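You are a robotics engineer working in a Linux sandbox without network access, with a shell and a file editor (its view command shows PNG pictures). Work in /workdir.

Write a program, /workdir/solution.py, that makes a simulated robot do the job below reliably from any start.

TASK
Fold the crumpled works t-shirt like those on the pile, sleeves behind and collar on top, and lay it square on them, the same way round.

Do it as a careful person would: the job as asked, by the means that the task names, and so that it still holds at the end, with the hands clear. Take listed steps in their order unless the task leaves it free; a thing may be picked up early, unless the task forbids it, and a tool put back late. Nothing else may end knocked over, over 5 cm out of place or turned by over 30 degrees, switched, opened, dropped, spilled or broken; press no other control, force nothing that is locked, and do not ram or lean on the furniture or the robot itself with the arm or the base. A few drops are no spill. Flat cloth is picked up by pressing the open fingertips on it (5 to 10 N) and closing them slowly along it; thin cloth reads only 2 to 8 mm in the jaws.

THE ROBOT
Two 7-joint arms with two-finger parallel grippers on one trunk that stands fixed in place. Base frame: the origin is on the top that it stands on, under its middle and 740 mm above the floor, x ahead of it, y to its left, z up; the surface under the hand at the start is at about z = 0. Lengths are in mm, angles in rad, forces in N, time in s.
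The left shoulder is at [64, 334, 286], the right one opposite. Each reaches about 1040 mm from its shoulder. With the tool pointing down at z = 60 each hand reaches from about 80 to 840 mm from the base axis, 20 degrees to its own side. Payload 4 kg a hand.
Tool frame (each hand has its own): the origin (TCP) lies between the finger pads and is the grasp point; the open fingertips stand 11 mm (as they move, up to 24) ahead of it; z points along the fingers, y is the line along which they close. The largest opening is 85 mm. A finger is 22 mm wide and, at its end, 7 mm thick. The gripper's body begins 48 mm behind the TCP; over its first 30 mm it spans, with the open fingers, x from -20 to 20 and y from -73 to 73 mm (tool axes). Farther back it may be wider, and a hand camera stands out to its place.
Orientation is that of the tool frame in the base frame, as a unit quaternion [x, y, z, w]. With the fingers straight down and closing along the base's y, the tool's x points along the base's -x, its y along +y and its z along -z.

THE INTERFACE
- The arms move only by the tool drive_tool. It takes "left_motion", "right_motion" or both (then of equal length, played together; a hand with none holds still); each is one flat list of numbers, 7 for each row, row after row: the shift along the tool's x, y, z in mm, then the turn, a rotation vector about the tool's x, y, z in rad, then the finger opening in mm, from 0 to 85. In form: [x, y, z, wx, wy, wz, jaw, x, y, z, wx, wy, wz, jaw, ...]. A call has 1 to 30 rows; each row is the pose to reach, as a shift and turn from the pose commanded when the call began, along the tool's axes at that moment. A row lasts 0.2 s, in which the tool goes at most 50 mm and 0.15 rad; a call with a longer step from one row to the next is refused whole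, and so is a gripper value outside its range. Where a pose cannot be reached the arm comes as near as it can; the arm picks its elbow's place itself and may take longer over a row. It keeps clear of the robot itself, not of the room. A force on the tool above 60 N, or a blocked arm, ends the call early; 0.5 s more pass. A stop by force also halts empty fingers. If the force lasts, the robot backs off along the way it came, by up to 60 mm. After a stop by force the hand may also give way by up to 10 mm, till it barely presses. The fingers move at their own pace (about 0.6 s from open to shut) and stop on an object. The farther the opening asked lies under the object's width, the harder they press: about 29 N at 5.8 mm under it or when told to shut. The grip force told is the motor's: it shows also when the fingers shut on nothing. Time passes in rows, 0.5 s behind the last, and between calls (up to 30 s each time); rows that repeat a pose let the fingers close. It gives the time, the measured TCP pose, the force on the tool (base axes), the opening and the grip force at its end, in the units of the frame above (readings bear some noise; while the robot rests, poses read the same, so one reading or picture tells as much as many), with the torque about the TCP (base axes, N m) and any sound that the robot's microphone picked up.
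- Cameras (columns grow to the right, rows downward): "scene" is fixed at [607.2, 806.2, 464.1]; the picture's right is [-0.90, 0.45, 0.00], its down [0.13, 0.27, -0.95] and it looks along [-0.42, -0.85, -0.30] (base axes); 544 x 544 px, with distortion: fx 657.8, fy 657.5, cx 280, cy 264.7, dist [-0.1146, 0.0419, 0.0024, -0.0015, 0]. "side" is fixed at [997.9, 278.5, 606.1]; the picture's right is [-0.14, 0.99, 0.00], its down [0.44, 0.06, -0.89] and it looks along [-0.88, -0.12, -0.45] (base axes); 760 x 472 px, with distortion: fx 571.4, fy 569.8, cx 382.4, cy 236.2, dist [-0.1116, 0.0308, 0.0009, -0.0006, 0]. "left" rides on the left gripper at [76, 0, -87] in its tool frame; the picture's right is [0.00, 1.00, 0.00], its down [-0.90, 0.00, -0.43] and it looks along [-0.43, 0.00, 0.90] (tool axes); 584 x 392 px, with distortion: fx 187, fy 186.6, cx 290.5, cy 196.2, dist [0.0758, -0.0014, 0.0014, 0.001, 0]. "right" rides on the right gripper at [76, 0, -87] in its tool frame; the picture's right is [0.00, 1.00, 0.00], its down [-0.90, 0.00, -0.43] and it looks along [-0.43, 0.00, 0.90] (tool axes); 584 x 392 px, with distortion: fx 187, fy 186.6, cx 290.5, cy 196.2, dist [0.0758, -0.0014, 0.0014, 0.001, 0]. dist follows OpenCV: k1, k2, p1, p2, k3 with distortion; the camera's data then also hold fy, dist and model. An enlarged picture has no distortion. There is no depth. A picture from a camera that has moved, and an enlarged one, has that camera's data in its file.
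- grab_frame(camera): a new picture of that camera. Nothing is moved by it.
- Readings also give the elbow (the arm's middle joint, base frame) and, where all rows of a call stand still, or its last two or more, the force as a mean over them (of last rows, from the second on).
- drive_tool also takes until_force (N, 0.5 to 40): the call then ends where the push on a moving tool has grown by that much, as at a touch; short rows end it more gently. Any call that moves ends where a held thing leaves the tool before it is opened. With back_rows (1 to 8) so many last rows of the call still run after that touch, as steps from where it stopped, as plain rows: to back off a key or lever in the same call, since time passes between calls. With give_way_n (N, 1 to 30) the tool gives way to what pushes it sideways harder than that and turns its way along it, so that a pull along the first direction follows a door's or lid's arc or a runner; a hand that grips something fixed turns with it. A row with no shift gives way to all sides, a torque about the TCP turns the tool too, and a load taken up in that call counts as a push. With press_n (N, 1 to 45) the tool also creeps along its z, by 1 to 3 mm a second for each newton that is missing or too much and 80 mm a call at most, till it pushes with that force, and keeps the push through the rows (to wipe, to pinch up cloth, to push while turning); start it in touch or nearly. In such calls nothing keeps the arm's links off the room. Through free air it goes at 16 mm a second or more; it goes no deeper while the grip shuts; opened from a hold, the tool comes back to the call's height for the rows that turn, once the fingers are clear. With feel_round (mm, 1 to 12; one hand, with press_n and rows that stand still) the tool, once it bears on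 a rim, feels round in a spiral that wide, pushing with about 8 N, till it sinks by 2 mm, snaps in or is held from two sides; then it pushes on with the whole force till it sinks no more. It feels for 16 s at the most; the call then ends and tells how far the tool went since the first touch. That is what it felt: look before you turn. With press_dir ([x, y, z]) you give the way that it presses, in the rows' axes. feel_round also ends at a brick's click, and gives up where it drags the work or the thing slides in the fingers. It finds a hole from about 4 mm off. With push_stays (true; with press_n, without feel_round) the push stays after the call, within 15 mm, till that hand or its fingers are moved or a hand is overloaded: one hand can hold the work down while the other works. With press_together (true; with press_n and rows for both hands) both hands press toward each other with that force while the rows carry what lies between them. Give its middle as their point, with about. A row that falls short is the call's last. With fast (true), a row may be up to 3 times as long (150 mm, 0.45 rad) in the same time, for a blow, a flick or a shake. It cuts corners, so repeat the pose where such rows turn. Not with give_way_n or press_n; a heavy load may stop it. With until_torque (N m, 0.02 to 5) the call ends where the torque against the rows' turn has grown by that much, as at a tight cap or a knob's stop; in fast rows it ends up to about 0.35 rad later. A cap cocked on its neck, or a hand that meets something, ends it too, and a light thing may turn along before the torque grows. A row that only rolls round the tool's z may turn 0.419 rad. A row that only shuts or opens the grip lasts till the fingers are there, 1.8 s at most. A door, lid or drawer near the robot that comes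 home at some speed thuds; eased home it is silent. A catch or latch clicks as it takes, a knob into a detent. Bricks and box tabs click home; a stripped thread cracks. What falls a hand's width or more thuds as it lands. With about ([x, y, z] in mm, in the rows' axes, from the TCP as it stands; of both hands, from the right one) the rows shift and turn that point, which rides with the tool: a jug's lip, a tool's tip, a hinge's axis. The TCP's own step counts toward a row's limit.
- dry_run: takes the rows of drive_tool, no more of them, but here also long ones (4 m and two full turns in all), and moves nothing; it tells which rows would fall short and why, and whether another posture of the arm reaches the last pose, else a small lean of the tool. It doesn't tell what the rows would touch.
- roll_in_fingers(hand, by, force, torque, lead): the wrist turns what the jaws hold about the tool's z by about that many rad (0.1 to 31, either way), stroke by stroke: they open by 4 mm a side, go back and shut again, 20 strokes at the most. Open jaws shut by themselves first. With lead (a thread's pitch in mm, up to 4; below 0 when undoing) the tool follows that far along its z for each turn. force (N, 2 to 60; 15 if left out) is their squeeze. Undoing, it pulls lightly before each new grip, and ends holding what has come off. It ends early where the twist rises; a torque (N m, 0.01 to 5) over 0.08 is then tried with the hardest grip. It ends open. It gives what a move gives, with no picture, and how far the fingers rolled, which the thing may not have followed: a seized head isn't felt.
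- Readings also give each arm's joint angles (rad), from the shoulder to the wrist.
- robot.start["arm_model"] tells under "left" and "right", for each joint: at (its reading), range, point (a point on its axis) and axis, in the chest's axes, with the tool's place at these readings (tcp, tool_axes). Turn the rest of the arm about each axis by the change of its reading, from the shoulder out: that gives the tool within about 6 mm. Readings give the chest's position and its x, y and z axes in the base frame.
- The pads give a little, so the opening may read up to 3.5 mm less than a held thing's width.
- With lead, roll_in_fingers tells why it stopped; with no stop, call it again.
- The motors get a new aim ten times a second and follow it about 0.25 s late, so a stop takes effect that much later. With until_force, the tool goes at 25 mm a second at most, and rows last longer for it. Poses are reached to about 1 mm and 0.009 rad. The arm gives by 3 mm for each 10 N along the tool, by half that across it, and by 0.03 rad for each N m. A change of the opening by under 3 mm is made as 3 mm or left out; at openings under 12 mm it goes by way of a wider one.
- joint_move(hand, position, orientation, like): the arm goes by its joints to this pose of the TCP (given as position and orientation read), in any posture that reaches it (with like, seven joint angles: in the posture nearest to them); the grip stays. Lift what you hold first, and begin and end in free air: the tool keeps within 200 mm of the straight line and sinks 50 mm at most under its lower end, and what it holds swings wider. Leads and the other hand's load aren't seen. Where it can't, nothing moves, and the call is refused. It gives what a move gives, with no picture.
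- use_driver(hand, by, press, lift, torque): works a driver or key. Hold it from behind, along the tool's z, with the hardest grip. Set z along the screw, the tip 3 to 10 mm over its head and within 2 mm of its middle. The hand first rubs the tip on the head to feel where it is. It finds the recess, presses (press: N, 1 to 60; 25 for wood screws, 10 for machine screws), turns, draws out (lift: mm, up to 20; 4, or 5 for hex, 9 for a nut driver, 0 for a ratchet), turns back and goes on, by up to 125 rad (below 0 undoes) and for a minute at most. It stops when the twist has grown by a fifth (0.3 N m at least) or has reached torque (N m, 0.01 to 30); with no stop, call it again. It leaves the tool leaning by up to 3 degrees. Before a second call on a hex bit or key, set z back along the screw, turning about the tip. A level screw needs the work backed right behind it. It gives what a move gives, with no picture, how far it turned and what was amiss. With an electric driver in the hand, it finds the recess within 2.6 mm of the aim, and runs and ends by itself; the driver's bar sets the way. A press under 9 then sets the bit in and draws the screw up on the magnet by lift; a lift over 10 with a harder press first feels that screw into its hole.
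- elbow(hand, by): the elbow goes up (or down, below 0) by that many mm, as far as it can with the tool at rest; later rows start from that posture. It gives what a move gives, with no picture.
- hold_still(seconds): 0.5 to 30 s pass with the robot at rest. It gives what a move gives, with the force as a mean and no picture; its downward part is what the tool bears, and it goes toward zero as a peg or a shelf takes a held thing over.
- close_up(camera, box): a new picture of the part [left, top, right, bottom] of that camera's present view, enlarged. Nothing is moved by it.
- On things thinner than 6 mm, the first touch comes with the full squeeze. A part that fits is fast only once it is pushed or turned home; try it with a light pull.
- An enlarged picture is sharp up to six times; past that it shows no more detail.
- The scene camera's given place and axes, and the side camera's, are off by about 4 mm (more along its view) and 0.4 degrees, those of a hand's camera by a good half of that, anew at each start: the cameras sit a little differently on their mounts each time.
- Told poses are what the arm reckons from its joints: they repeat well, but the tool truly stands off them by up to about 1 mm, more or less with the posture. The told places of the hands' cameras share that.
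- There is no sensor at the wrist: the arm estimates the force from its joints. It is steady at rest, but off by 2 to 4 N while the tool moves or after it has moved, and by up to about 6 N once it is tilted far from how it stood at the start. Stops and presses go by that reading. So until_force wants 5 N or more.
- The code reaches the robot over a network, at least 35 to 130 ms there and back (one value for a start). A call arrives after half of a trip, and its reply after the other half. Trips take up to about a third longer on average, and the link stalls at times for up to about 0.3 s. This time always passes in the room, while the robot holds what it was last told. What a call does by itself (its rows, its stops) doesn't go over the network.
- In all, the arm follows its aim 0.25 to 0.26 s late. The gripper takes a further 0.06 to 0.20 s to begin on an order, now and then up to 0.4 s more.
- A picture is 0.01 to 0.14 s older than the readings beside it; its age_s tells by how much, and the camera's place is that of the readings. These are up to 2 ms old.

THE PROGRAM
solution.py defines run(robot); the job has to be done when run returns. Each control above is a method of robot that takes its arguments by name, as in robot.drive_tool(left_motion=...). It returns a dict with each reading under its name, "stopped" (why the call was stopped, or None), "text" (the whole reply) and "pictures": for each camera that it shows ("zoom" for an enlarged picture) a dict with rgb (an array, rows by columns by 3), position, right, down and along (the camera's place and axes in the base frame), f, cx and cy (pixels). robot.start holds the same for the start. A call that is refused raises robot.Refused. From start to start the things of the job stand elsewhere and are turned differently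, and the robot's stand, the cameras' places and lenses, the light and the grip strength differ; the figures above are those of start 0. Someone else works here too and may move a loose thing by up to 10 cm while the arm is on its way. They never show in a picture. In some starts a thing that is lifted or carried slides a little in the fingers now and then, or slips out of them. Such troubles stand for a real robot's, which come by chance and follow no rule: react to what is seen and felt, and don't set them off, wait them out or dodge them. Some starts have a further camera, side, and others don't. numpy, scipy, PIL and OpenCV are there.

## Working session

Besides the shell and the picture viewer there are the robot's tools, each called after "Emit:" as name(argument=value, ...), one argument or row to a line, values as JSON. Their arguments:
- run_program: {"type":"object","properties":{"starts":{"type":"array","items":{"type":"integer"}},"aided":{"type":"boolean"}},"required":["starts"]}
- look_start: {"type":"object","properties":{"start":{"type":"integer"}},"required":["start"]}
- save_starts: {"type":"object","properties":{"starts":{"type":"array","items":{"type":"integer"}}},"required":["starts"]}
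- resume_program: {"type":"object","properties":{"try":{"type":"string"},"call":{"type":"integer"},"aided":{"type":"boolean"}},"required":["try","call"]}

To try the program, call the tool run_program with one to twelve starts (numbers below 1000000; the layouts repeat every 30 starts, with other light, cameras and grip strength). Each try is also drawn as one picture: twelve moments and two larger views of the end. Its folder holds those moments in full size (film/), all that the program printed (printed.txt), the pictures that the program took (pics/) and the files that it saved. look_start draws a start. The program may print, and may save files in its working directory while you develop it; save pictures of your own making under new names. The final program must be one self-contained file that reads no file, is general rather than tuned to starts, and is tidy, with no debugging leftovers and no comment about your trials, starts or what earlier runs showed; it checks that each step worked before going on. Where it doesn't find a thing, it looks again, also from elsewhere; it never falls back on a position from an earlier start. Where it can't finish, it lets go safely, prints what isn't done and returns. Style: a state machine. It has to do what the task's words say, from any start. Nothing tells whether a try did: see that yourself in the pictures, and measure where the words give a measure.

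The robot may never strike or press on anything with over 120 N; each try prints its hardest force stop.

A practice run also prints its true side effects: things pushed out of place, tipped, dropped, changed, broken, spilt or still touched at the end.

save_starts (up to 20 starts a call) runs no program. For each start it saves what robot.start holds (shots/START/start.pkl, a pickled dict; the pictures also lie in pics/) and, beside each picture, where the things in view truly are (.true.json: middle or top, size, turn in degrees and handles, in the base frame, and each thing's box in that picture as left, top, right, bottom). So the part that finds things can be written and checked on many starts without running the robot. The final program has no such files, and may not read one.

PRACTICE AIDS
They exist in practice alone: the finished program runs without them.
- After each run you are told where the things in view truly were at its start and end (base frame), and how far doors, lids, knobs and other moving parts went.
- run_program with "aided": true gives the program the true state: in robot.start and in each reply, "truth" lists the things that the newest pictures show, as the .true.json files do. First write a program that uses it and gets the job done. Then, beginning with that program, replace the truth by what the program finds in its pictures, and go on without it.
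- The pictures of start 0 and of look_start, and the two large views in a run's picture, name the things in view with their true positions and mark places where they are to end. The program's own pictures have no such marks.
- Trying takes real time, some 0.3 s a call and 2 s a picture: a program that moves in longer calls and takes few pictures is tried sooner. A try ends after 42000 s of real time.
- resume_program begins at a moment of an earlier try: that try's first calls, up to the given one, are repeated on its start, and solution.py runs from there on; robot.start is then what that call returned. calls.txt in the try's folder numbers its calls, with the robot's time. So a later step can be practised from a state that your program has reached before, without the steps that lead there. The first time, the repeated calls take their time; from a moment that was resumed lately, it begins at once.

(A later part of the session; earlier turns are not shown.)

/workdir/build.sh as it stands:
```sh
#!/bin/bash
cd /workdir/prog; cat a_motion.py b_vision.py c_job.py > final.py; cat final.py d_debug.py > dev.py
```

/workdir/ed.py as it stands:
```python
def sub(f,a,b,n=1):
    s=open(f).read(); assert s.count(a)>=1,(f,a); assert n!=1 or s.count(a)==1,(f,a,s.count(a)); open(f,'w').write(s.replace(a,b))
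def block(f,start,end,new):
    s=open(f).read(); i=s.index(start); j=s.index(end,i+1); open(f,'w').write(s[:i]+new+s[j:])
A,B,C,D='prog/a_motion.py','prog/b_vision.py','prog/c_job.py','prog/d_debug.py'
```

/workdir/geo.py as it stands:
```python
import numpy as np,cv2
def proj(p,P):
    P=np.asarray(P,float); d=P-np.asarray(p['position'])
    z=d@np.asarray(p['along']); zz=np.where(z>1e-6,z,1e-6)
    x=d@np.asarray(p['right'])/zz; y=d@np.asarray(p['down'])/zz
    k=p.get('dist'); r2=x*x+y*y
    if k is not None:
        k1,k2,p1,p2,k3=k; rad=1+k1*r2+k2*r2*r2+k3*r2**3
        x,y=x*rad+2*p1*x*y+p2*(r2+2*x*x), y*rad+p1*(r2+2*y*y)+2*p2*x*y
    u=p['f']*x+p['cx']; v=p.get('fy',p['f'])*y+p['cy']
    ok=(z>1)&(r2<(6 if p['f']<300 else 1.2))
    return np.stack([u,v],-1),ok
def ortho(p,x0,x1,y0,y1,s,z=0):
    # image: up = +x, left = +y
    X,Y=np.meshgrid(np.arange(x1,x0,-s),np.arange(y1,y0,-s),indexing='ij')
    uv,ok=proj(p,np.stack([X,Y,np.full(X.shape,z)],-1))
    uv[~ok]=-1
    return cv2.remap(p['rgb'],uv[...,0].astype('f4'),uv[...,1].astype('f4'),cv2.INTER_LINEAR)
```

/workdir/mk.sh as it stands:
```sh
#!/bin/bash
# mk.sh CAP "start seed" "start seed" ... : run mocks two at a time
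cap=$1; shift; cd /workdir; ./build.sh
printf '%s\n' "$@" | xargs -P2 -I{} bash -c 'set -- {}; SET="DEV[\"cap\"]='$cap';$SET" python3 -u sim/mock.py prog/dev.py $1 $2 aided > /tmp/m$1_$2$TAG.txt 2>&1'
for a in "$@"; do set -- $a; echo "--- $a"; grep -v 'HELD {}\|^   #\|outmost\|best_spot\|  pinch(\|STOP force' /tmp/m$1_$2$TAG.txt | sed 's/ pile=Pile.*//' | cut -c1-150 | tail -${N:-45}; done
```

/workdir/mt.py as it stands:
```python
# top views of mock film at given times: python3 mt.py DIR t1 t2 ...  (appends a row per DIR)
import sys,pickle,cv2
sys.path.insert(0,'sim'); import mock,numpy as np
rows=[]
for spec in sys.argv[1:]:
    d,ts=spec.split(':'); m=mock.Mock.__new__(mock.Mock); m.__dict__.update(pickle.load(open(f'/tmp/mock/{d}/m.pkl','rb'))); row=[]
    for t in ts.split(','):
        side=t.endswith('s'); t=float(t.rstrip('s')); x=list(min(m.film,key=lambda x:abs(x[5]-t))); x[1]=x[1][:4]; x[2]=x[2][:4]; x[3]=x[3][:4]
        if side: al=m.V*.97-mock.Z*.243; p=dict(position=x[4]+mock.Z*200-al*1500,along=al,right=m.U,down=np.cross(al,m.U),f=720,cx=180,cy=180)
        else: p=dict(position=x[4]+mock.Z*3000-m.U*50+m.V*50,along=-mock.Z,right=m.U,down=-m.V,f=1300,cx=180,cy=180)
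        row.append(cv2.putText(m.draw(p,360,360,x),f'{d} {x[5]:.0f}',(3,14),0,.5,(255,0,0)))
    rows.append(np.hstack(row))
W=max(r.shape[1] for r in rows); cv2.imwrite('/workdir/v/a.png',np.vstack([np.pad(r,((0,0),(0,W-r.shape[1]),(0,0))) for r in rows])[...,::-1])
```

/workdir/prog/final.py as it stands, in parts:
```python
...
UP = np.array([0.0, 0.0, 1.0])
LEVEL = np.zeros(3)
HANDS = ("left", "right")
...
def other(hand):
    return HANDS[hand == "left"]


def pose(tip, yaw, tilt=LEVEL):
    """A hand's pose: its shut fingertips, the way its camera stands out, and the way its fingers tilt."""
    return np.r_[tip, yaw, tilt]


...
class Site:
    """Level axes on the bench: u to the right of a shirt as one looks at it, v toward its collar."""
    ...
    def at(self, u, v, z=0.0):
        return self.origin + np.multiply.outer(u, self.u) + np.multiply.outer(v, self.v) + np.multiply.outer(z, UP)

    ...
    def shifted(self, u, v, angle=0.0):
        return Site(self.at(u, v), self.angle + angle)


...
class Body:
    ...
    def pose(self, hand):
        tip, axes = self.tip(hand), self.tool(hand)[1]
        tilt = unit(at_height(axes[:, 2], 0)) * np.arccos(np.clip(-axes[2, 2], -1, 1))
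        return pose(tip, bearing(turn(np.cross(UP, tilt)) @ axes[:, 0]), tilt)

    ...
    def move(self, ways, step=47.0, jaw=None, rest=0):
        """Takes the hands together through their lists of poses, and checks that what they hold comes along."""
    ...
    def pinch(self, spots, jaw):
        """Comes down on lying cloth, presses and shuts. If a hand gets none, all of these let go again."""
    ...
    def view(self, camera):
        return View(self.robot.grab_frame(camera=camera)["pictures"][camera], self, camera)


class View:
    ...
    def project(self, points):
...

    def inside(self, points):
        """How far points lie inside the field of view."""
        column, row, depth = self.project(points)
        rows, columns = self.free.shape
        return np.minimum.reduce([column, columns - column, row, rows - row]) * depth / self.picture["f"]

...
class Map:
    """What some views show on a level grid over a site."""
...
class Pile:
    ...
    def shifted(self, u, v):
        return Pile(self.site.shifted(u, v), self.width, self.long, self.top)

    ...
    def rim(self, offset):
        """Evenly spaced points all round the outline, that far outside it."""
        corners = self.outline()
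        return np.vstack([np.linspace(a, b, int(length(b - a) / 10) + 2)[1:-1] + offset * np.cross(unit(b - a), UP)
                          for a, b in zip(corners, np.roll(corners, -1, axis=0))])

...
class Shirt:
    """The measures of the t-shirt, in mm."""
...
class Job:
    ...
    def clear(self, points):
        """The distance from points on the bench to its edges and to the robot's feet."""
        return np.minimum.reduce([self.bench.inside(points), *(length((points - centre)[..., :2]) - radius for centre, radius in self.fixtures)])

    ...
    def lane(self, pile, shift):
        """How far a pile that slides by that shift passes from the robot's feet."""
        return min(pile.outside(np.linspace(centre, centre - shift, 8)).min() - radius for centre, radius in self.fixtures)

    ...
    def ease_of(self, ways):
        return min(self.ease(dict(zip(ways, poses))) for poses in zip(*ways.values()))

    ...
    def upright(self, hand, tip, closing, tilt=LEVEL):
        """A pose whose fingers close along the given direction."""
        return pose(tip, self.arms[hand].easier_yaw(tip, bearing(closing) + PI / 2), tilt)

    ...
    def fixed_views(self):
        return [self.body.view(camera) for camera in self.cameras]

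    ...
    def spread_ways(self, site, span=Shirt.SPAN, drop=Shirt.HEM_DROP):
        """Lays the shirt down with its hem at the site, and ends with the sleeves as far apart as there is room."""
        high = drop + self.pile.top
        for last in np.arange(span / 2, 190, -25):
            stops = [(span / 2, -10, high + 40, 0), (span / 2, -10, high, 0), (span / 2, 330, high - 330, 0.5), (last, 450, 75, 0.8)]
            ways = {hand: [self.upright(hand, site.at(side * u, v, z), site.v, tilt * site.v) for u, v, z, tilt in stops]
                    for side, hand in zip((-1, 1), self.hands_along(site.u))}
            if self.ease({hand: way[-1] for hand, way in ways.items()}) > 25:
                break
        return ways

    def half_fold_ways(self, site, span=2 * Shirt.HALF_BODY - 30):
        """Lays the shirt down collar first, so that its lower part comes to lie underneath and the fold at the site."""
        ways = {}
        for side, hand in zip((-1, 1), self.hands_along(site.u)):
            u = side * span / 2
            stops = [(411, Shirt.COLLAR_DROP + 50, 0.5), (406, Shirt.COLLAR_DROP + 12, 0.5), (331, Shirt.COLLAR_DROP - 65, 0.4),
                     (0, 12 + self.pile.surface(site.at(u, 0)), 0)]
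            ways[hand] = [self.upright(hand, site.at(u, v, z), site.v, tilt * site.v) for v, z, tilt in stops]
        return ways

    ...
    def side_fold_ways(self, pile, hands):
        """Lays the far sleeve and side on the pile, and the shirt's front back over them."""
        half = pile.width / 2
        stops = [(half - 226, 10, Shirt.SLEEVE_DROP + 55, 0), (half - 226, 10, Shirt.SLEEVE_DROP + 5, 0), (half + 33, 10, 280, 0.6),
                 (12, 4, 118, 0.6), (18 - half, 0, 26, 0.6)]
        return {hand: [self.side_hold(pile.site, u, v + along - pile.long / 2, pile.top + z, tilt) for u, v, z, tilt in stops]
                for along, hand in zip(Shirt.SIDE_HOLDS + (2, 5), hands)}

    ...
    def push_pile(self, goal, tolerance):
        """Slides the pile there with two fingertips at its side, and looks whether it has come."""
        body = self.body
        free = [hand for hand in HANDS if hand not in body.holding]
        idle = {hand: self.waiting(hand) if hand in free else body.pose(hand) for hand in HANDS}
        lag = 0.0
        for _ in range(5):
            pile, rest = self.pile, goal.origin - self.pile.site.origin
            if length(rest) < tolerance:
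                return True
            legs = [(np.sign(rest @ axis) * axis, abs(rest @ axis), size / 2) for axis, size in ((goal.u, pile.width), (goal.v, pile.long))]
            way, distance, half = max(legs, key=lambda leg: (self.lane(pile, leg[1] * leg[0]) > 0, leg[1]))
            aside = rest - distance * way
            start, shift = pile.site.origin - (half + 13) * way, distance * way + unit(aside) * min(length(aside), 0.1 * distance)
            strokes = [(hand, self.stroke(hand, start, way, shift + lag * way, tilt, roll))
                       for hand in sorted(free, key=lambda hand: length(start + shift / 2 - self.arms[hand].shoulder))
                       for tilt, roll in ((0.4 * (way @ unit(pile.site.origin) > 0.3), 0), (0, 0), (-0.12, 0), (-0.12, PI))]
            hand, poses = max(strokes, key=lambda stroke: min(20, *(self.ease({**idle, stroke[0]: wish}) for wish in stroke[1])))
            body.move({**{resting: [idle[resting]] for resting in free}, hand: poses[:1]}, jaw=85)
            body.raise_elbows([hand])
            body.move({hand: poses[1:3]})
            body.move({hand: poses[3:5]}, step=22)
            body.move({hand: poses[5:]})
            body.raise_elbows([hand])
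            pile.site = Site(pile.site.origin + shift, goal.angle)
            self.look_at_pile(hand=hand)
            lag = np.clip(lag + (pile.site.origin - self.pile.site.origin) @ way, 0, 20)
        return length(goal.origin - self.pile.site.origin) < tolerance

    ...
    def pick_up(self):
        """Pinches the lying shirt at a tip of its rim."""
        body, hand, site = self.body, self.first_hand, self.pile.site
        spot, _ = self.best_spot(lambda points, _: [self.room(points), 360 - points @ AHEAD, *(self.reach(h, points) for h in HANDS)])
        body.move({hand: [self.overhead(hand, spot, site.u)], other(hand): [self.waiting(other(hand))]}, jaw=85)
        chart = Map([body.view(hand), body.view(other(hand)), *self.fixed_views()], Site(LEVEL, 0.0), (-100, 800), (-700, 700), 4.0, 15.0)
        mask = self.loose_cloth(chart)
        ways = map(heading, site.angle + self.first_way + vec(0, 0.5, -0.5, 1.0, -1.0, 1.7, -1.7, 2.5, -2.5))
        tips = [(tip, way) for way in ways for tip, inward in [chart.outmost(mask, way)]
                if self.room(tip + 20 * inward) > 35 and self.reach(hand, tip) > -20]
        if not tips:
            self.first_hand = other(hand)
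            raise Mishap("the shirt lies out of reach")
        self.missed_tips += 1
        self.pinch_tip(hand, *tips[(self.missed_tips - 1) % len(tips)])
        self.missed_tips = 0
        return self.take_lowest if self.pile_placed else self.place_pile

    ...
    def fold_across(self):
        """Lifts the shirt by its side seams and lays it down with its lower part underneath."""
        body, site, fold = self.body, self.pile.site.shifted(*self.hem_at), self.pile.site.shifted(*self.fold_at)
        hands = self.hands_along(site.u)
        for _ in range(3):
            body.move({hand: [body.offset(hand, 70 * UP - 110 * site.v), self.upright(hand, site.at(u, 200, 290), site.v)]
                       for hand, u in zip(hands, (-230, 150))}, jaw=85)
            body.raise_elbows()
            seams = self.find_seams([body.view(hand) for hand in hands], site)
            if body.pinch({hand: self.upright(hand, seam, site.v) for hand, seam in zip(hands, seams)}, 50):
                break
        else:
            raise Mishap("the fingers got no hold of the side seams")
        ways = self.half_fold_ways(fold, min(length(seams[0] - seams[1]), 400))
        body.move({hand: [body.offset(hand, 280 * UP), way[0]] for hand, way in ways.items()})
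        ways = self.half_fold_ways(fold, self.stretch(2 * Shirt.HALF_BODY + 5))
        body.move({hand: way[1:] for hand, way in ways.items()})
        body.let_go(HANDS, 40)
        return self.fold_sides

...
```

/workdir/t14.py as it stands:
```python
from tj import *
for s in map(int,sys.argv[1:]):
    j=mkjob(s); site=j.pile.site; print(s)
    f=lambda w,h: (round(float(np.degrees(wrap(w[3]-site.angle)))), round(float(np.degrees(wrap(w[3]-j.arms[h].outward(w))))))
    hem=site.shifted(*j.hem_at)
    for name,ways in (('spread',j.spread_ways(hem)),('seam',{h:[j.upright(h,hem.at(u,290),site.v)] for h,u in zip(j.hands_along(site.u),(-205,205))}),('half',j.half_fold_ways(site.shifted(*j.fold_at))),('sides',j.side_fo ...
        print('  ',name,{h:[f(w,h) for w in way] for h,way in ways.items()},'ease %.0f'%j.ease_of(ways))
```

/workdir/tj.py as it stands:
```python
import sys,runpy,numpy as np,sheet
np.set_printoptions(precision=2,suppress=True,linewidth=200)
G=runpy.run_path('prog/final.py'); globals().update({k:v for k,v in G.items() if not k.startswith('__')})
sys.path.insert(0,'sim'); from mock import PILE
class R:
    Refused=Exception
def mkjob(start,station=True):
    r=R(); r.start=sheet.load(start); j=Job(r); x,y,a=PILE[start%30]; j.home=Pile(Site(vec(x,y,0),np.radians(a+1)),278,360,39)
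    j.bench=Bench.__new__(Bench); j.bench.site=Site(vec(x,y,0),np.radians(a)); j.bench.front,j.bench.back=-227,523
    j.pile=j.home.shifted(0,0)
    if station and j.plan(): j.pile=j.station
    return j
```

```bash
cd /workdir && python3 - <<'EOF'
from ed import *
sub(C,"ways = {hand: [self.upright(hand, site.at(side * u, v, z), site.v, tilt * site.v) for u, v, z, tilt in stops]","ways = {hand: [pose(site.at(side * u, v, z), site.angle, tilt * site.v) for u, v, z, tilt in stops]")
sub(C,"ways[hand] = [self.upright(hand, site.at(u, v, z), site.v, tilt * site.v) for v, z, tilt in stops]","ways[hand] = [pose(site.at(u, v, z), site.angle, tilt * site.v) for v, z, tilt in stops]")
sub(C,"self.upright(hand, site.at(u, 200, 290), site.v)]","pose(site.at(u, 200, 290), site.angle)]")
sub(C,"if body.pinch({hand: self.upright(hand, seam, site.v) for hand, seam in zip(hands, seams)}, 50):","if body.pinch({hand: pose(seam, site.angle) for hand, seam in zip(hands, seams)}, 50):")
sub(C,"body.move({**{resting: [idle[resting]] for resting in free}, hand: poses[:1]}, jaw=85)","body.move({**{resting: [idle[resting]] for resting in free}, hand: [poses[0] + pose(130 * way + 40 * UP, 0), poses[0]]}, jaw=85)")
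sub(B,'''    def inside(self, points):
        """How far points lie inside the field of view."""''','''    def without(self, pile):
        """Leaves out the part of the picture that the pile covers."""
        column, row, _ = self.project(np.vstack([pile.rim(10), pile.rim(10) + pile.top * UP]))
        corners = np.c_[column, row][column != -9].astype("i4")
        if len(corners) > 2:
            cv2.fillConvexPoly(self.free, cv2.convexHull(corners), 0)
        return self

    def inside(self, points):
        """How far points lie inside the field of view."""''')
sub(C,"""        chart = Map([body.view(hand), body.view(other(hand)), *self.fixed_views()], Site(LEVEL, 0.0), (-100, 800), (-700, 700), 4.0, 15.0)
""","""        views = [view.without(self.pile) for view in (body.view(hand), body.view(other(hand)), *self.fixed_views())]
        chart = Map(views, Site(LEVEL, 0.0), (-100, 800), (-700, 700), 4.0, 15.0)
""")
EOF
./build.sh; python3 t14.py 10 14 | cut -c1-200; grep -v 'HELD' /tmp/m14_0.txt | sed -n '/== pick_up/,/== place_pile/p' | grep outmost | head -4 | cut -c1-150;  grep -h -m1 -A12 "== pick_up" runs/014_start4{0,4,6}/log.txt | grep -m9 outmost | cut -c1-150
```

```text
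10
   spread {'left': [(0, -5), (0, -5), (0, -46), (0, -54)], 'right': [(0, -6), (0, -6), (0, -44), (0, -52)]} ease 43
   seam {'left': [(0, -33)], 'right': [(0, -54)]} ease 59
   half {'left': [(0, -65), (0, -64), (0, -60), (0, -20)], 'right': [(0, -90), (0, -90), (0, -90), (0, -92)]} ease 27
   sides {'left': [(90, 76), (90, 76), (90, 80), (90, 78), (90, 76)], 'right': [(90, -6), (90, -6), (90, 29), (90, 9), (90, -11)]} ease 7
14
   spread {'left': [(0, -19), (0, -19), (0, -60), (0, -66)], 'right': [(0, -19), (0, -19), (0, -58), (0, -64)]} ease 46
   seam {'left': [(0, -45)], 'right': [(0, -72)]} ease 59
   half {'left': [(0, -67), (0, -67), (0, -63), (0, -30)], 'right': [(0, -91), (0, -91), (0, -91), (0, -93)]} ease 28
   sides {'right': [(90, -37), (90, -37), (90, 24), (90, -17), (90, -44)], 'left': [(90, 49), (90, 49), (90, 61), (90, 55), (90, 48)]} ease 67
  outmost(<5152>, [-0.46 -0.89  0.  ]) -> ([ 121.6 -390.4    0. ], [0.7  0.71 0.  ])
  outmost(<5152>, [ 0.02 -1.    0.  ]) -> ([ 130.57 -389.43    0.  ], [0.55 0.84 0.  ])
  outmost(<5152>, [-0.83 -0.56  0.  ]) -> ([ 120. -390.    0.], [0.74 0.67 0.  ])
  outmost(<5152>, [ 0.5  -0.87  0.  ]) -> ([ 283.2 -343.2    0. ], [-0.49  0.87  0.  ])
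  outmost(<2480>, [-0.46 -0.89  0.  ]) -> ([ 125.71 -260.      0.  ], [0.29 0.96 0.  ])
  outmost(<2480>, [ 0.02 -1.    0.  ]) -> ([ 138.   -261.71    0.  ], [0.02 1.   0.  ])
  outmost(<2480>, [-0.83 -0.56  0.  ]) -> ([  -7.5 -150.     0. ], [0.94 0.35 0.  ])
  outmost(<2480>, [ 0.5  -0.87  0.  ]) -> ([ 158.67 -254.22    0.  ], [-0.4   0.92  0.  ])
  outmost(<2480>, [-1.   -0.09  0.  ]) -> ([ -12.89 -134.67    0.  ], [1. 0. 0.])
  outmost(<2480>, [ 0.94 -0.34  0.  ]) -> ([ 233.71 -202.29    0.  ], [-0.86  0.52  0.  ])
  outmost(<2443>, [-0.46 -0.89  0.  ]) -> ([ 168.   -317.33    0.  ], [0.41 0.91 0.  ])
  outmost(<2443>, [ 0.02 -1.    0.  ]) -> ([ 180.   -317.75    0.  ], [0.15 0.99 0.  ])
  outmost(<2443>, [-0.83 -0.56  0.  ]) -> ([  63.8 -215.2    0. ], [0.85 0.53 0.  ])
```

```bash
cd /workdir && python3 - <<'EOF'
from ed import *
block(B,"    def without(self, pile):","    def inside(self, points):\n        \"\"\"How far points lie inside the field","")
sub(C,"""        views = [view.without(self.pile) for view in (body.view(hand), body.view(other(hand)), *self.fixed_views())]
        chart = Map(views, Site(LEVEL, 0.0), (-100, 800), (-700, 700), 4.0, 15.0)
""","""        chart = Map([body.view(hand), body.view(other(hand)), *self.fixed_views()], Site(LEVEL, 0.0), (-100, 800), (-700, 700), 4.0, 15.0)
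""")
EOF
diff prog/b_vision.py prog_014/b_vision.py; SET="Job.REFOLD_UNTIL=0" N=50 timeout 570 ./mk.sh 260 "10 0" "1 1" 2>&1 | grep -v "refit\|  find(\|HELD" | cut -c1-150
```

```text
165c165
<         return shaped(rough) if not either_way and np.abs(sorted(sides) - rough[3:]).max() < 80 else None
---
>         return shaped(rough) if not either_way and np.abs(sorted(sides) - rough[3:]).max() < 50 else None
```

```bash
cd /workdir && pgrep -f sim/mock.py; for f in /tmp/m10_0.txt /tmp/m1_1.txt; do echo "--- $f"; grep -v 'HELD\|^   #\|outmost\|best_spot\|  pinch(\|STOP force\|refit\|  find(' $f | sed 's/ pile=Pile.*//' | cut -c1-150 | tail -42; done
```

```text
--- /tmp/m10_0.txt
== survey t=0.0 span=None drop=None at=None holding=[] pile=None
  plan() -> True
== pick_up t=34.7 span=None drop=None at=None holding=[]
  pinch_tip(left, [ 149.6 -370.4    0. ], [-0.46 -0.89  0.  ]) -> None
== place_pile t=46.9 span=None drop=None at=None holding=['left']
  push_pile(Site([ 373.03 -346.81],271.0), 24) -> True
== take_lowest t=82.5 span=None drop=None at=None holding=['left']
  hanging_length(left) -> 729.9
  pinch_tip(right, [430. 150.   0.], [ 0.13 -0.99 -0.  ]) -> None
== examine t=109.6 span=None drop=None at=None holding=['left', 'right']
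  stretch(810.0) -> 782.6
  ORACLE near [[563. 773. 696.  17.] [427.  24. 532. 768.]] drop [299.  12. 464.  -9.] vision take_sleeve truth take_sleeve span=768 drop=460.0 at=-10
== take_sleeve t=119.3 span=767.6 drop=460.0 at=-100.0 holding=['left', 'right']
  pinch_tip(right, [385. 130.   0.], [ 0.91 -0.41  0.  ]) -> None
== examine t=136.5 span=767.6 drop=460.0 at=-100.0 holding=['left', 'right']
  stretch(810.0) -> 696.6
  ORACLE near [[484. 722. 700.  24.] [780. 537.  18. 681.]] drop [477. 508.  13. -15.] vision spread truth spread span=682 drop=495.0 at=-100.0
== spread t=145.3 span=681.6 drop=495.0 at=-100.0 holding=['left', 'right']
== fold_across t=157.7 span=681.6 drop=495.0 at=-100.0 holding=[]
  find_seams((View, View), Site([ 105.09 -352.28],271.0)) -> ([ 413.68 -145.11    0.  ], [ 391.98 -523.52    0.  ])
  stretch(455.0) -> 454.4
== fold_sides t=179.1 span=681.6 drop=495.0 at=-100.0 holding=[]
  find_side_fold(View, Site([120.08 -51.99],271.0)) -> (-151.1, -16.0)
!! t=199.8 left vs robot -3
!! t=199.8 right vs robot -3
!! t=199.9 left vs robot -13
!! t=199.9 right vs robot -13
!! t=200.1 left vs robot -27
!! t=200.1 right vs robot -27
== inspect t=207.2 span=681.6 drop=495.0 at=-100.0 holding=[]
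  creases(<7449>) -> 0.128
  flaws(View) -> (the shirt lies askew on the pile, the folded shirt is creased)
== return_pile t=214.6 span=681.6 drop=495.0 at=-100.0 holding=[]
!! t=237.8 left vs robot -46
!! t=237.8 right vs robot -46
!! t=243.4 left vs table -8
!! t=244.6 left vs table -21
!! t=251.7 left vs robot -57
!! t=251.7 right vs robot -57
!! t=252.1 left vs robot -69
!! t=252.1 right vs robot -69
--- /tmp/m1_1.txt
== survey t=0.0 span=None drop=None at=None holding=[] pile=None
  plan() -> True
== pick_up t=31.5 span=None drop=None at=None holding=[]
  pinch_tip(right, [558.4 122.4   0. ], [0.95 0.3  0.  ]) -> None
== place_pile t=46.0 span=None drop=None at=None holding=['right']
  push_pile(Site([514.9  335.24],45.9), 24) -> True
== take_lowest t=63.8 span=None drop=None at=None holding=['right']
  hanging_length(right) -> 750.0
  pinch_tip(left, [340. 150.   0.], [-0.17  0.99 -0.  ]) -> None
== examine t=84.7 span=None drop=None at=None holding=['right', 'left']
  stretch(810.0) -> 770.2
  ORACLE near [[345.  37. 535. 779.] [570. 769. 672.  13.]] drop [234. -35. 455. -13.] vision take_sleeve truth take_sleeve span=755 drop=445.0 at=80.
== take_sleeve t=93.4 span=755.2 drop=445.0 at=80.0 holding=['right', 'left']
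  pinch_tip(left, [415.  80.   0.], [0.91 0.41 0.  ]) -> None
== examine t=110.9 span=755.2 drop=445.0 at=80.0 holding=['right', 'left']
  stretch(810.0) -> 675.4
  ORACLE near [[168. 236. 616. 685.] [594. 638. 658.  14.]] drop [130. 222. 535. -13.] vision take_sleeve truth drop_one_hold span=660 drop=505.0 at=1
== take_sleeve t=120.0 span=660.4 drop=505.0 at=10.0 holding=['right', 'left']
  pinch_tip(left, [435.  80.   0.], [0.91 0.41 0.  ]) -> None
== examine t=137.5 span=660.4 drop=505.0 at=10.0 holding=['right', 'left']
  stretch(810.0) -> 684.8
  ORACLE near [[761. 491.  31. 694.] [492. 697. 702.  13.]] drop [477. 462. -14. -11.] vision spread truth spread span=670 drop=475.0 at=10.0
== spread t=148.3 span=669.8 drop=475.0 at=10.0 holding=['right', 'left']
== fold_across t=157.7 span=669.8 drop=475.0 at=10.0 holding=[]
  find_seams((View, View), Site([643.16 221.59],46.1)) -> ([308.75 251.85   0.  ], [597.94 509.27   0.  ])
  stretch(455.0) -> 455.0
== fold_sides t=176.3 span=669.8 drop=475.0 at=10.0 holding=[]
  find_side_fold(View, Site([559.81 107.52],46.1)) -> (-130.9, 24.0)
== inspect t=201.9 span=669.8 drop=475.0 at=10.0 holding=[]
  creases(<7453>) -> 0.056
  flaws(View) -> (the shirt lies askew on the pile, the shirt sticks out over the pile)
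== return_pile t=205.9 span=669.8 drop=475.0 at=10.0 holding=[]
  push_pile(Site([671.43 496.86],45.9), 30) -> True
== finish t=216.9 span=669.8 drop=475.0 at=10.0 holding=[]
Not done: the shirt lies askew on the pile; the shirt sticks out over the pile
bench -223.0 521.0 home Pile([671.43 496.86],45.9,289x369,39) station Pile([514.9  335.24],45.9,289x369,39) (0, -171) (-140, -190) ('right', 'left')
end t=219 real=413
```

```bash
cd /workdir && grep -v 'HELD\|outmost\|best_spot' /tmp/m10_0.txt | sed -n '/== fold_sides/,$p' | cut -c1-215 | head -64; grep -v 'HELD\|outmost\|best_spot' /tmp/m1_1.txt | sed -n '/== inspect/,/== return/p' | cut -c1-200; python3 mt.py 1_1:157,168,176,188,194,197,205
```

```text
== fold_sides t=179.1 span=681.6 drop=495.0 at=-100.0 holding=[] pile=Pile([ 365.05 -347.95],271.0,288x370,39)
   #90 drive 17  t=183.1 real=333 | l [426, 463, 330] w85.0 F[0, 0, 0] q[0.0, 0.2, 0.4, 1.5, -0.1, 1.5, 0.4] | r [244, 0, 439] w85.0 F[0, 0, 0] q[0.4, 0.3, -0.9, 1.1, 0.2, 1.8, -1.3]
   #91 joint 0 {'hand': 'right'} t=184.7 real=338 | r [244, 0, 439] w85.0 F[-1, 0, 0] q[1.1, 0.2, -0.0, 1.2, 0.0, 1.8, -1.0]
   #92 pic right [[406.0, 174.0, 2.0], [410.0, -246.0, 41.0], [323.0, -331.0, 38.0], [252.0, 241.0, 2.0]] [431.0, -45.0, 2.0] 0 73.25928497314453 [366.0, -348.0, 29.0] -89
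  find(View, Site([284.81 -49.24],271.0), surface) -> Site([268.24 -42.49],274.4)
  find_side_fold(View, Site([120.08 -51.99],271.0)) -> (-151.1, -16.0)
   #93 drive 11  t=187.9 real=349 | l [124, 100, 250] w85.0 F[-1, 2, 0] q[0.6, -0.1, -0.6, 2.1, -0.1, 1.2, -1.2] | r [341, 102, 250] w85.0 F[0, -1, -1] q[1.0, 0.5, 0.0, 1.3, -0.0, 1.4, -1.0]
   #94 drive 6  t=189.7 real=355 | l [123, 99, 11] w50.0 F[0, -1, 0] q[1.0, 0.6, -0.4, 2.4, 0.6, 0.4, -2.0] | r [342, 103, 10] w50.0 F[1, 0, -1] q[1.0, 0.8, 0.0, 1.6, -0.0, 0.7, -1.0]
   #95 drive 6 {'press_n': 7} t=191.5 real=361 | l [122, 100, 1] w50.0 F[-1, 0, 12] q[1.0, 0.6, -0.3, 2.4, 0.7, 0.3, -2.0] | r [342, 103, -2] w50.0 F[0, 0, 2] q[1.0, 0.8, 0.0, 1.6, -0.0, 0.7, -1.0]
   #96 drive 3 {'press_n': 7} t=193.7 real=369 | l [122, 100, 3] w5.1 F[1, 1, 4] q[1.0, 0.6, -0.4, 2.4, 0.6, 0.3, -2.0] | r [342, 103, 2] w5.7 F[-2, 0, 6] q[1.0, 0.8, 0.0, 1.6, -0.0, 0.7, -1.0]
  pinch({left: [123.56  99.22   0.     0.02   0.    -0.     0.  ], right: [341.53 102.85   0.     0.02   0.    -0.     0.  ]}, 50) -> True
   #97 drive 21  t=198.5 real=381 | l [213, -268, 583] w5.1 F[1, -2, -1] q[1.0, 0.5, -0.9, 0.6, 0.6, 1.6, -1.5] | r [434, -265, 582] w5.7 F[-1, -1, -1] q[0.4, 0.0, 0.3, 0.9, -0.0, 1.8, -0.1]
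!! t=199.8 left vs robot -3
!! t=199.8 right vs robot -3
!! t=199.9 left vs robot -13
!! t=199.9 right vs robot -13
!! t=200.1 left vs robot -27
!! t=200.1 right vs robot -27
   #98 drive 28  t=204.8 real=398 | l [202, -225, 65] w5.1 F[1, -1, 0] q[1.1, 0.6, -0.1, 2.0, 0.9, -0.2, -2.1] | r [423, -221, 65] w5.7 F[0, -1, -1] q[0.8, 0.7, 0.2, 1.8, 0.4, 1.0, -0.9]
   #99 drive 1  t=206.0 real=402 | l [202, -224, 65] w28.0 F[0, 1, 1] q[1.1, 0.6, -0.1, 2.0, 0.9, -0.2, -2.1] | r [423, -221, 65] w28.0 F[0, 0, 0] q[0.8, 0.7, 0.2, 1.8, 0.4, 1.0, -0.9]
   #100 drive 3  t=207.2 real=406 | l [202, -196, 106] w28.0 F[0, -1, 0] q[0.9, 0.5, -0.3, 2.1, 1.0, -0.1, -2.2] | r [422, -193, 106] w28.0 F[-1, 0, 0] q[0.8, 0.7, 0.2, 1.7, 0.4, 1.2, -0.9]
== inspect t=207.2 span=681.6 drop=495.0 at=-100.0 holding=[] pile=Pile([ 365.05 -347.95],271.0,288x370,39)
   #101 drive 19  t=211.7 real=420 | l [426, 463, 331] w85.0 F[0, -1, 1] q[-1.1, 1.0, -2.0, 1.5, 0.9, 2.0, -0.6] | r [365, -322, 440] w85.0 F[1, 0, 0] q[0.6, -0.0, 0.5, 1.4, 0.0, 1.8, -1.6]
   #102 joint 0 {'hand': 'left'} t=214.6 real=428 | l [426, 462, 331] w85.0 F[1, 1, -1] q[-0.4, 0.2, -0.0, 1.5, 0.0, 1.5, 0.4]
   #103 pic right [[462.0, -250.0, 38.0], [393.0, -378.0, 49.0], [408.0, -295.0, 38.0], [356.0, -297.0, 56.0]] [515.0, -348.0, 49.0] 0 131.06956481933594 [366.0, -348.0, 29.0] -89
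  find(View, Site([ 365.05 -347.95],271.0), 67.2) -> Site([ 381.93 -330.31],281.3)
  creases(<7449>) -> 0.128
  flaws(View) -> (the shirt lies askew on the pile, the folded shirt is creased)
== return_pile t=214.6 span=681.6 drop=495.0 at=-100.0 holding=[] pile=Pile([ 365.05 -347.95],271.0,288x370,39)
   #104 drive 26  t=220.8 real=448 | l [426, 463, 331] w85.0 F[-1, -1, 2] q[-0.4, 0.2, 0.0, 1.5, -0.0, 1.5, 0.4] | r [363, -174, 261] w85.0 F[1, 0, 1] q[0.9, 0.3, 0.2, 1.7, 0.2, 1.4, 0.8]
   #105 drive 6  t=222.6 real=453 | r [362, -172, -3] w85.0 F[1, -1, 0] q[0.9, 0.8, 0.2, 2.0, 0.2, 0.7, 0.6]
   #106 drive 13  t=225.8 real=464 | r [344, -421, -5] w85.0 F[1, 0, 0] q[0.5, 0.7, 0.5, 2.4, 0.6, 0.1, 0.9]
   #107 drive 7  t=227.8 real=469 | r [343, -386, 261] w85.0 F[0, 0, 1] q[0.6, 0.0, 0.3, 2.0, 0.4, 1.2, 1.2]
   #108 drive 23  t=233.0 real=484 | r [346, -546, 420] w85.0 F[0, 1, -1] q[0.0, 0.1, 0.8, 1.3, -0.1, 1.7, -0.8]
   #109 pic right [[447.0, -313.0, 6.0], [391.0, -410.0, 20.0], [405.0, -355.0, 2.0], [339.0, -334.0, 30.0]] [519.0, -404.0, 34.0] 0 117.73851776123047 [370.0, -565.0, 29.0] -89
  refit(View, False) -> Pile([ 369.61 -555.4 ],271.0,307x369,39)
!! t=237.8 left vs robot -46
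!! t=237.8 right vs robot -46
   #110 drive 26  t=239.3 real=502 | l [593, -551, 310] w85.0 F[-1, 0, 0] q[1.2, 1.2, 0.5, 0.6, 0.4, -0.1, -1.9] | r [427, -464, 330] w85.0 F[0, 1, 0] q[0.1, 0.2, 0.5, 1.5, -0.1, 1.5, 0.5]
   #111 elbow 0 {'hand': 'left', 'by': 25.659878951936207} t=241.5 real=508 | l [593, -551, 310] w85.0 F[0, -1, 0] q[1.2, 1.2, 0.5, 0.6, 0.3, -0.1, -1.8] elbow [218.0, -35.0, 423.0] ideal [253. -15. 432.]
!! t=243.4 left vs table -8
   #112 drive 7  t=243.8 real=515 | l [593, -552, 45] w85.0 F[1, 0, 0] q[1.2, 1.7, 1.2, 0.4, -0.2, -0.1, -2.1]
!! t=244.6 left vs table -21
   #113 drive 14  t=247.6 real=526 | l [310, -573, 26] w85.0 F[0, 0, 0] q[1.3, 1.4, -0.1, 0.4, 0.4, 0.7, -1.5]
   #114 drive 7  t=249.6 real=532 | l [344, -573, 292] w85.0 F[0, 0, -1] q[1.3, 1.0, -0.1, 0.6, 0.4, 0.6, -1.5]
!! t=251.7 left vs robot -57
!! t=251.7 right vs robot -57
!! t=252.1 left vs robot -69
!! t=252.1 right vs robot -69
   #115 drive 12  t=252.7 real=540 | l [111, -347, 420] w85.0 F[0, 0, 1] q[1.3, 0.7, -0.5, 0.6, 0.4, 1.5, -0.1]
   #116 pic left [[435.0, -334.0, 1.0], [352.0, -432.0, 7.0], [396.0, -402.0, 6.0], [336.0, -320.0, 26.0]] [460.0, -445.0, 1.0] 0 116.444580078125 [112.0, -569.0, 29.0] -89
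  refit(View, False) -> Pile([ 151.29 -552.46],271.8,307x369,39)
   #117 drive 22  t=258.0 real=554 | l [428, 463, 330] w85.0 F[-1, 0, -1] q[-0.1, 0.2, 0.3, 1.5, -0.1, 1.5, 0.4] | r [372, -549, 256] w85.0 F[0, 1, 0] q[-0.1, 0.2, 0.7, 1.7, -0.2, 1.2, 0.8]
   #118 joint 0 {'hand': 'right'} t=259.6 real=559 | r [372, -549, 256] w85.0 F[0, 0, 0] q[-0.6, 0.2, 0.0, 1.7, -0.0, 1.2, 0.6]
   #119 drive 6  t=261.4 real=564 | r [373, -549, -8] w85.0 F[-1, 0, 0] q[-0.6, 0.7, 0.0, 2.1, -0.0, 0.4, 0.6]
== inspect t=201.9 span=669.8 drop=475.0 at=10.0 holding=[] pile=Pile([519.91 340.13],46.1,289x369,39)
   #103 drive 17  t=205.9 real=374 | l [496, 322, 440] w85.0 F[1, 0, 0] q[0.2, 0.3, 0.4, 1.0, -0.1, 1.8, -0.7] | r [426, -463, 330] w85.0 F[-1, 0, 1] q[0.1, 0.2, 0.5, 1.5, -0.1, 1.5, 0.5]
   #104 pic left [[424.0, 313.0, 41.0], [487.0, 421.0, 38.0], [524.0, 311.0, 40.0], [439.0, 214.0, 42.0]] [414.0, 383.0, 45.0] 0 108.98094940185547 [520.0, 341.0, 29.0] 46
  find(View, Site([519.91 340.13],46.1), 67.0) -> Site([519.76 270.47],50.7)
  creases(<7453>) -> 0.056
  flaws(View) -> (the shirt lies askew on the pile, the shirt sticks out over the pile)
== return_pile t=205.9 span=669.8 drop=475.0 at=10.0 holding=[] pile=Pile([519.91 340.13],46.1,289x369,39)
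```

View /workdir/v/a.png

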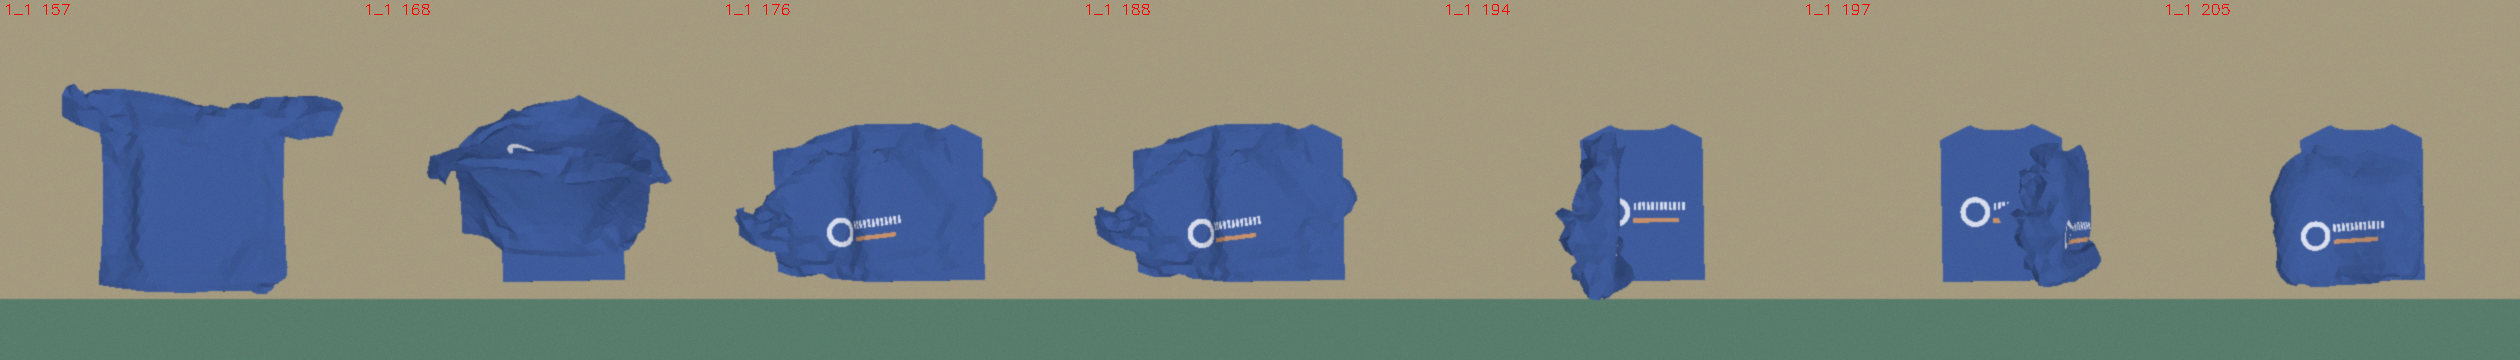

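```bash
cd /workdir && cat > t15.py <<'EOF'
from tj import *
j=mkjob(int(sys.argv[1]),False); self=j; home=j.home
for v in (210,250,280):
  for u in range(-450,-150,25):
    pile=home.shifted(u,v)
    sides=[min(self.ease_of(self.side_fold_ways(pile.shifted(slack, 0), hands)) for slack in (-20, 20)) for hands in (HANDS, HANDS[::-1])]
    def merit(ways, site): return min(self.ease_of(ways), self.clear(site.at(np.linspace(-1, 1, 5) * Shirt.HALF_BODY, 0)).min(), 99)
    spread, hem_at = max((merit(self.spread_ways(site), site) - i, (0, along)) for i, along in enumerate((-171, -215, -260)) for site in [pile.site.shifted(0, along)])
    halve, fold_at = max((merit(self.half_fold_ways(site), site) - i - k, (aside, along)) for i, aside in enumerate(range(-140, -341, -40)) for k, along in enumerate((-190, -215, -240)) for site in [pile.site.shifted(aside, along)])
    print(u,v,'sides',np.round(sides),'lane %.0f %.0f'%(self.lane(home, v * home.site.v), self.lane(pile, -u * home.site.u)),'spread %.0f'%spread,hem_at,'half %.0f'%halve,fold_at)
EOF
python3 t15.py 10
```

```text
-450 210 sides [21. 27.] lane 58 43 spread -682 (0, -171) half 42 (-140, -190)
-425 210 sides [14. 45.] lane 58 43 spread -539 (0, -171) half 43 (-180, -190)
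-400 210 sides [ 9. 38.] lane 58 43 spread -402 (0, -171) half 43 (-140, -190)
-375 210 sides [   6. -114.] lane 58 43 spread -248 (0, -171) half 42 (-180, -190)
-350 210 sides [   4. -244.] lane 58 43 spread -98 (0, -171) half 42 (-180, -190)
-325 210 sides [  -1. -371.] lane 58 43 spread -1 (0, -171) half 41 (-220, -190)
-300 210 sides [  -6. -494.] lane 58 43 spread 27 (0, -215) half 40 (-260, -190)
-275 210 sides [  -3. -604.] lane 58 43 spread 13 (0, -215) half 40 (-260, -190)
-250 210 sides [  -8. -691.] lane 58 43 spread 7 (0, -215) half 39 (-300, -190)
-225 210 sides [  -5. -758.] lane 58 43 spread 11 (0, -215) half 38 (-300, -190)
-200 210 sides [  -8. -808.] lane 58 43 spread 23 (0, -215) half 38 (-340, -190)
-175 210 sides [ -11. -815.] lane 58 43 spread 19 (0, -215) half 32 (-340, -190)
-450 250 sides [28. 40.] lane 58 83 spread -513 (0, -171) half 30 (-140, -240)
-425 250 sides [21. 55.] lane 58 83 spread -397 (0, -171) half 32 (-180, -240)
-400 250 sides [13. 70.] lane 58 83 spread -266 (0, -171) half 36 (-140, -240)
-375 250 sides [ 6. 57.] lane 58 83 spread -123 (0, -171) half 31 (-180, -240)
-350 250 sides [ -1. -65.] lane 58 83 spread -41 (0, -171) half 33 (-180, -240)
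-325 250 sides [  -7. -183.] lane 58 83 spread 2 (0, -215) half 32 (-220, -240)
-300 250 sides [ -12. -291.] lane 58 83 spread 22 (0, -260) half 28 (-260, -240)
-275 250 sides [  -9. -373.] lane 58 83 spread 8 (0, -260) half 33 (-260, -240)
-250 250 sides [  -8. -443.] lane 58 83 spread 1 (0, -260) half 29 (-300, -240)
-225 250 sides [   7. -501.] lane 58 83 spread 5 (0, -260) half 26 (-300, -240)
-200 250 sides [   6. -540.] lane 58 83 spread 19 (0, -260) half 31 (-340, -240)
-175 250 sides [   4. -551.] lane 58 83 spread 14 (0, -260) half 22 (-300, -215)
-450 280 sides [20. 44.] lane 58 113 spread -350 (0, -171) half 22 (-140, -240)
-425 280 sides [13. 43.] lane 58 113 spread -250 (0, -171) half 22 (-140, -240)
-400 280 sides [ 6. 44.] lane 58 113 spread -137 (0, -171) half 21 (-140, -240)
-375 280 sides [-0. 44.] lane 58 113 spread -70 (0, -171) half 21 (-140, -240)
-350 280 sides [-7. 47.] lane 58 113 spread -35 (0, -215) half 20 (-140, -240)
-325 280 sides [-13. -26.] lane 58 113 spread 16 (0, -260) half 20 (-140, -240)
-300 280 sides [ -11. -121.] lane 58 113 spread 16 (0, -260) half 19 (-140, -240)
-275 280 sides [ -15. -192.] lane 58 113 spread 15 (0, -260) half 19 (-180, -240)
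-250 280 sides [  -7. -258.] lane 58 113 spread 15 (0, -260) half 18 (-180, -240)
-225 280 sides [   9. -309.] lane 58 113 spread 14 (0, -260) half 17 (-220, -240)
-200 280 sides [  15. -337.] lane 58 113 spread 14 (0, -260) half 17 (-260, -240)
-175 280 sides [  15. -346.] lane 58 113 spread 13 (0, -260) half 16 (-260, -240)
```

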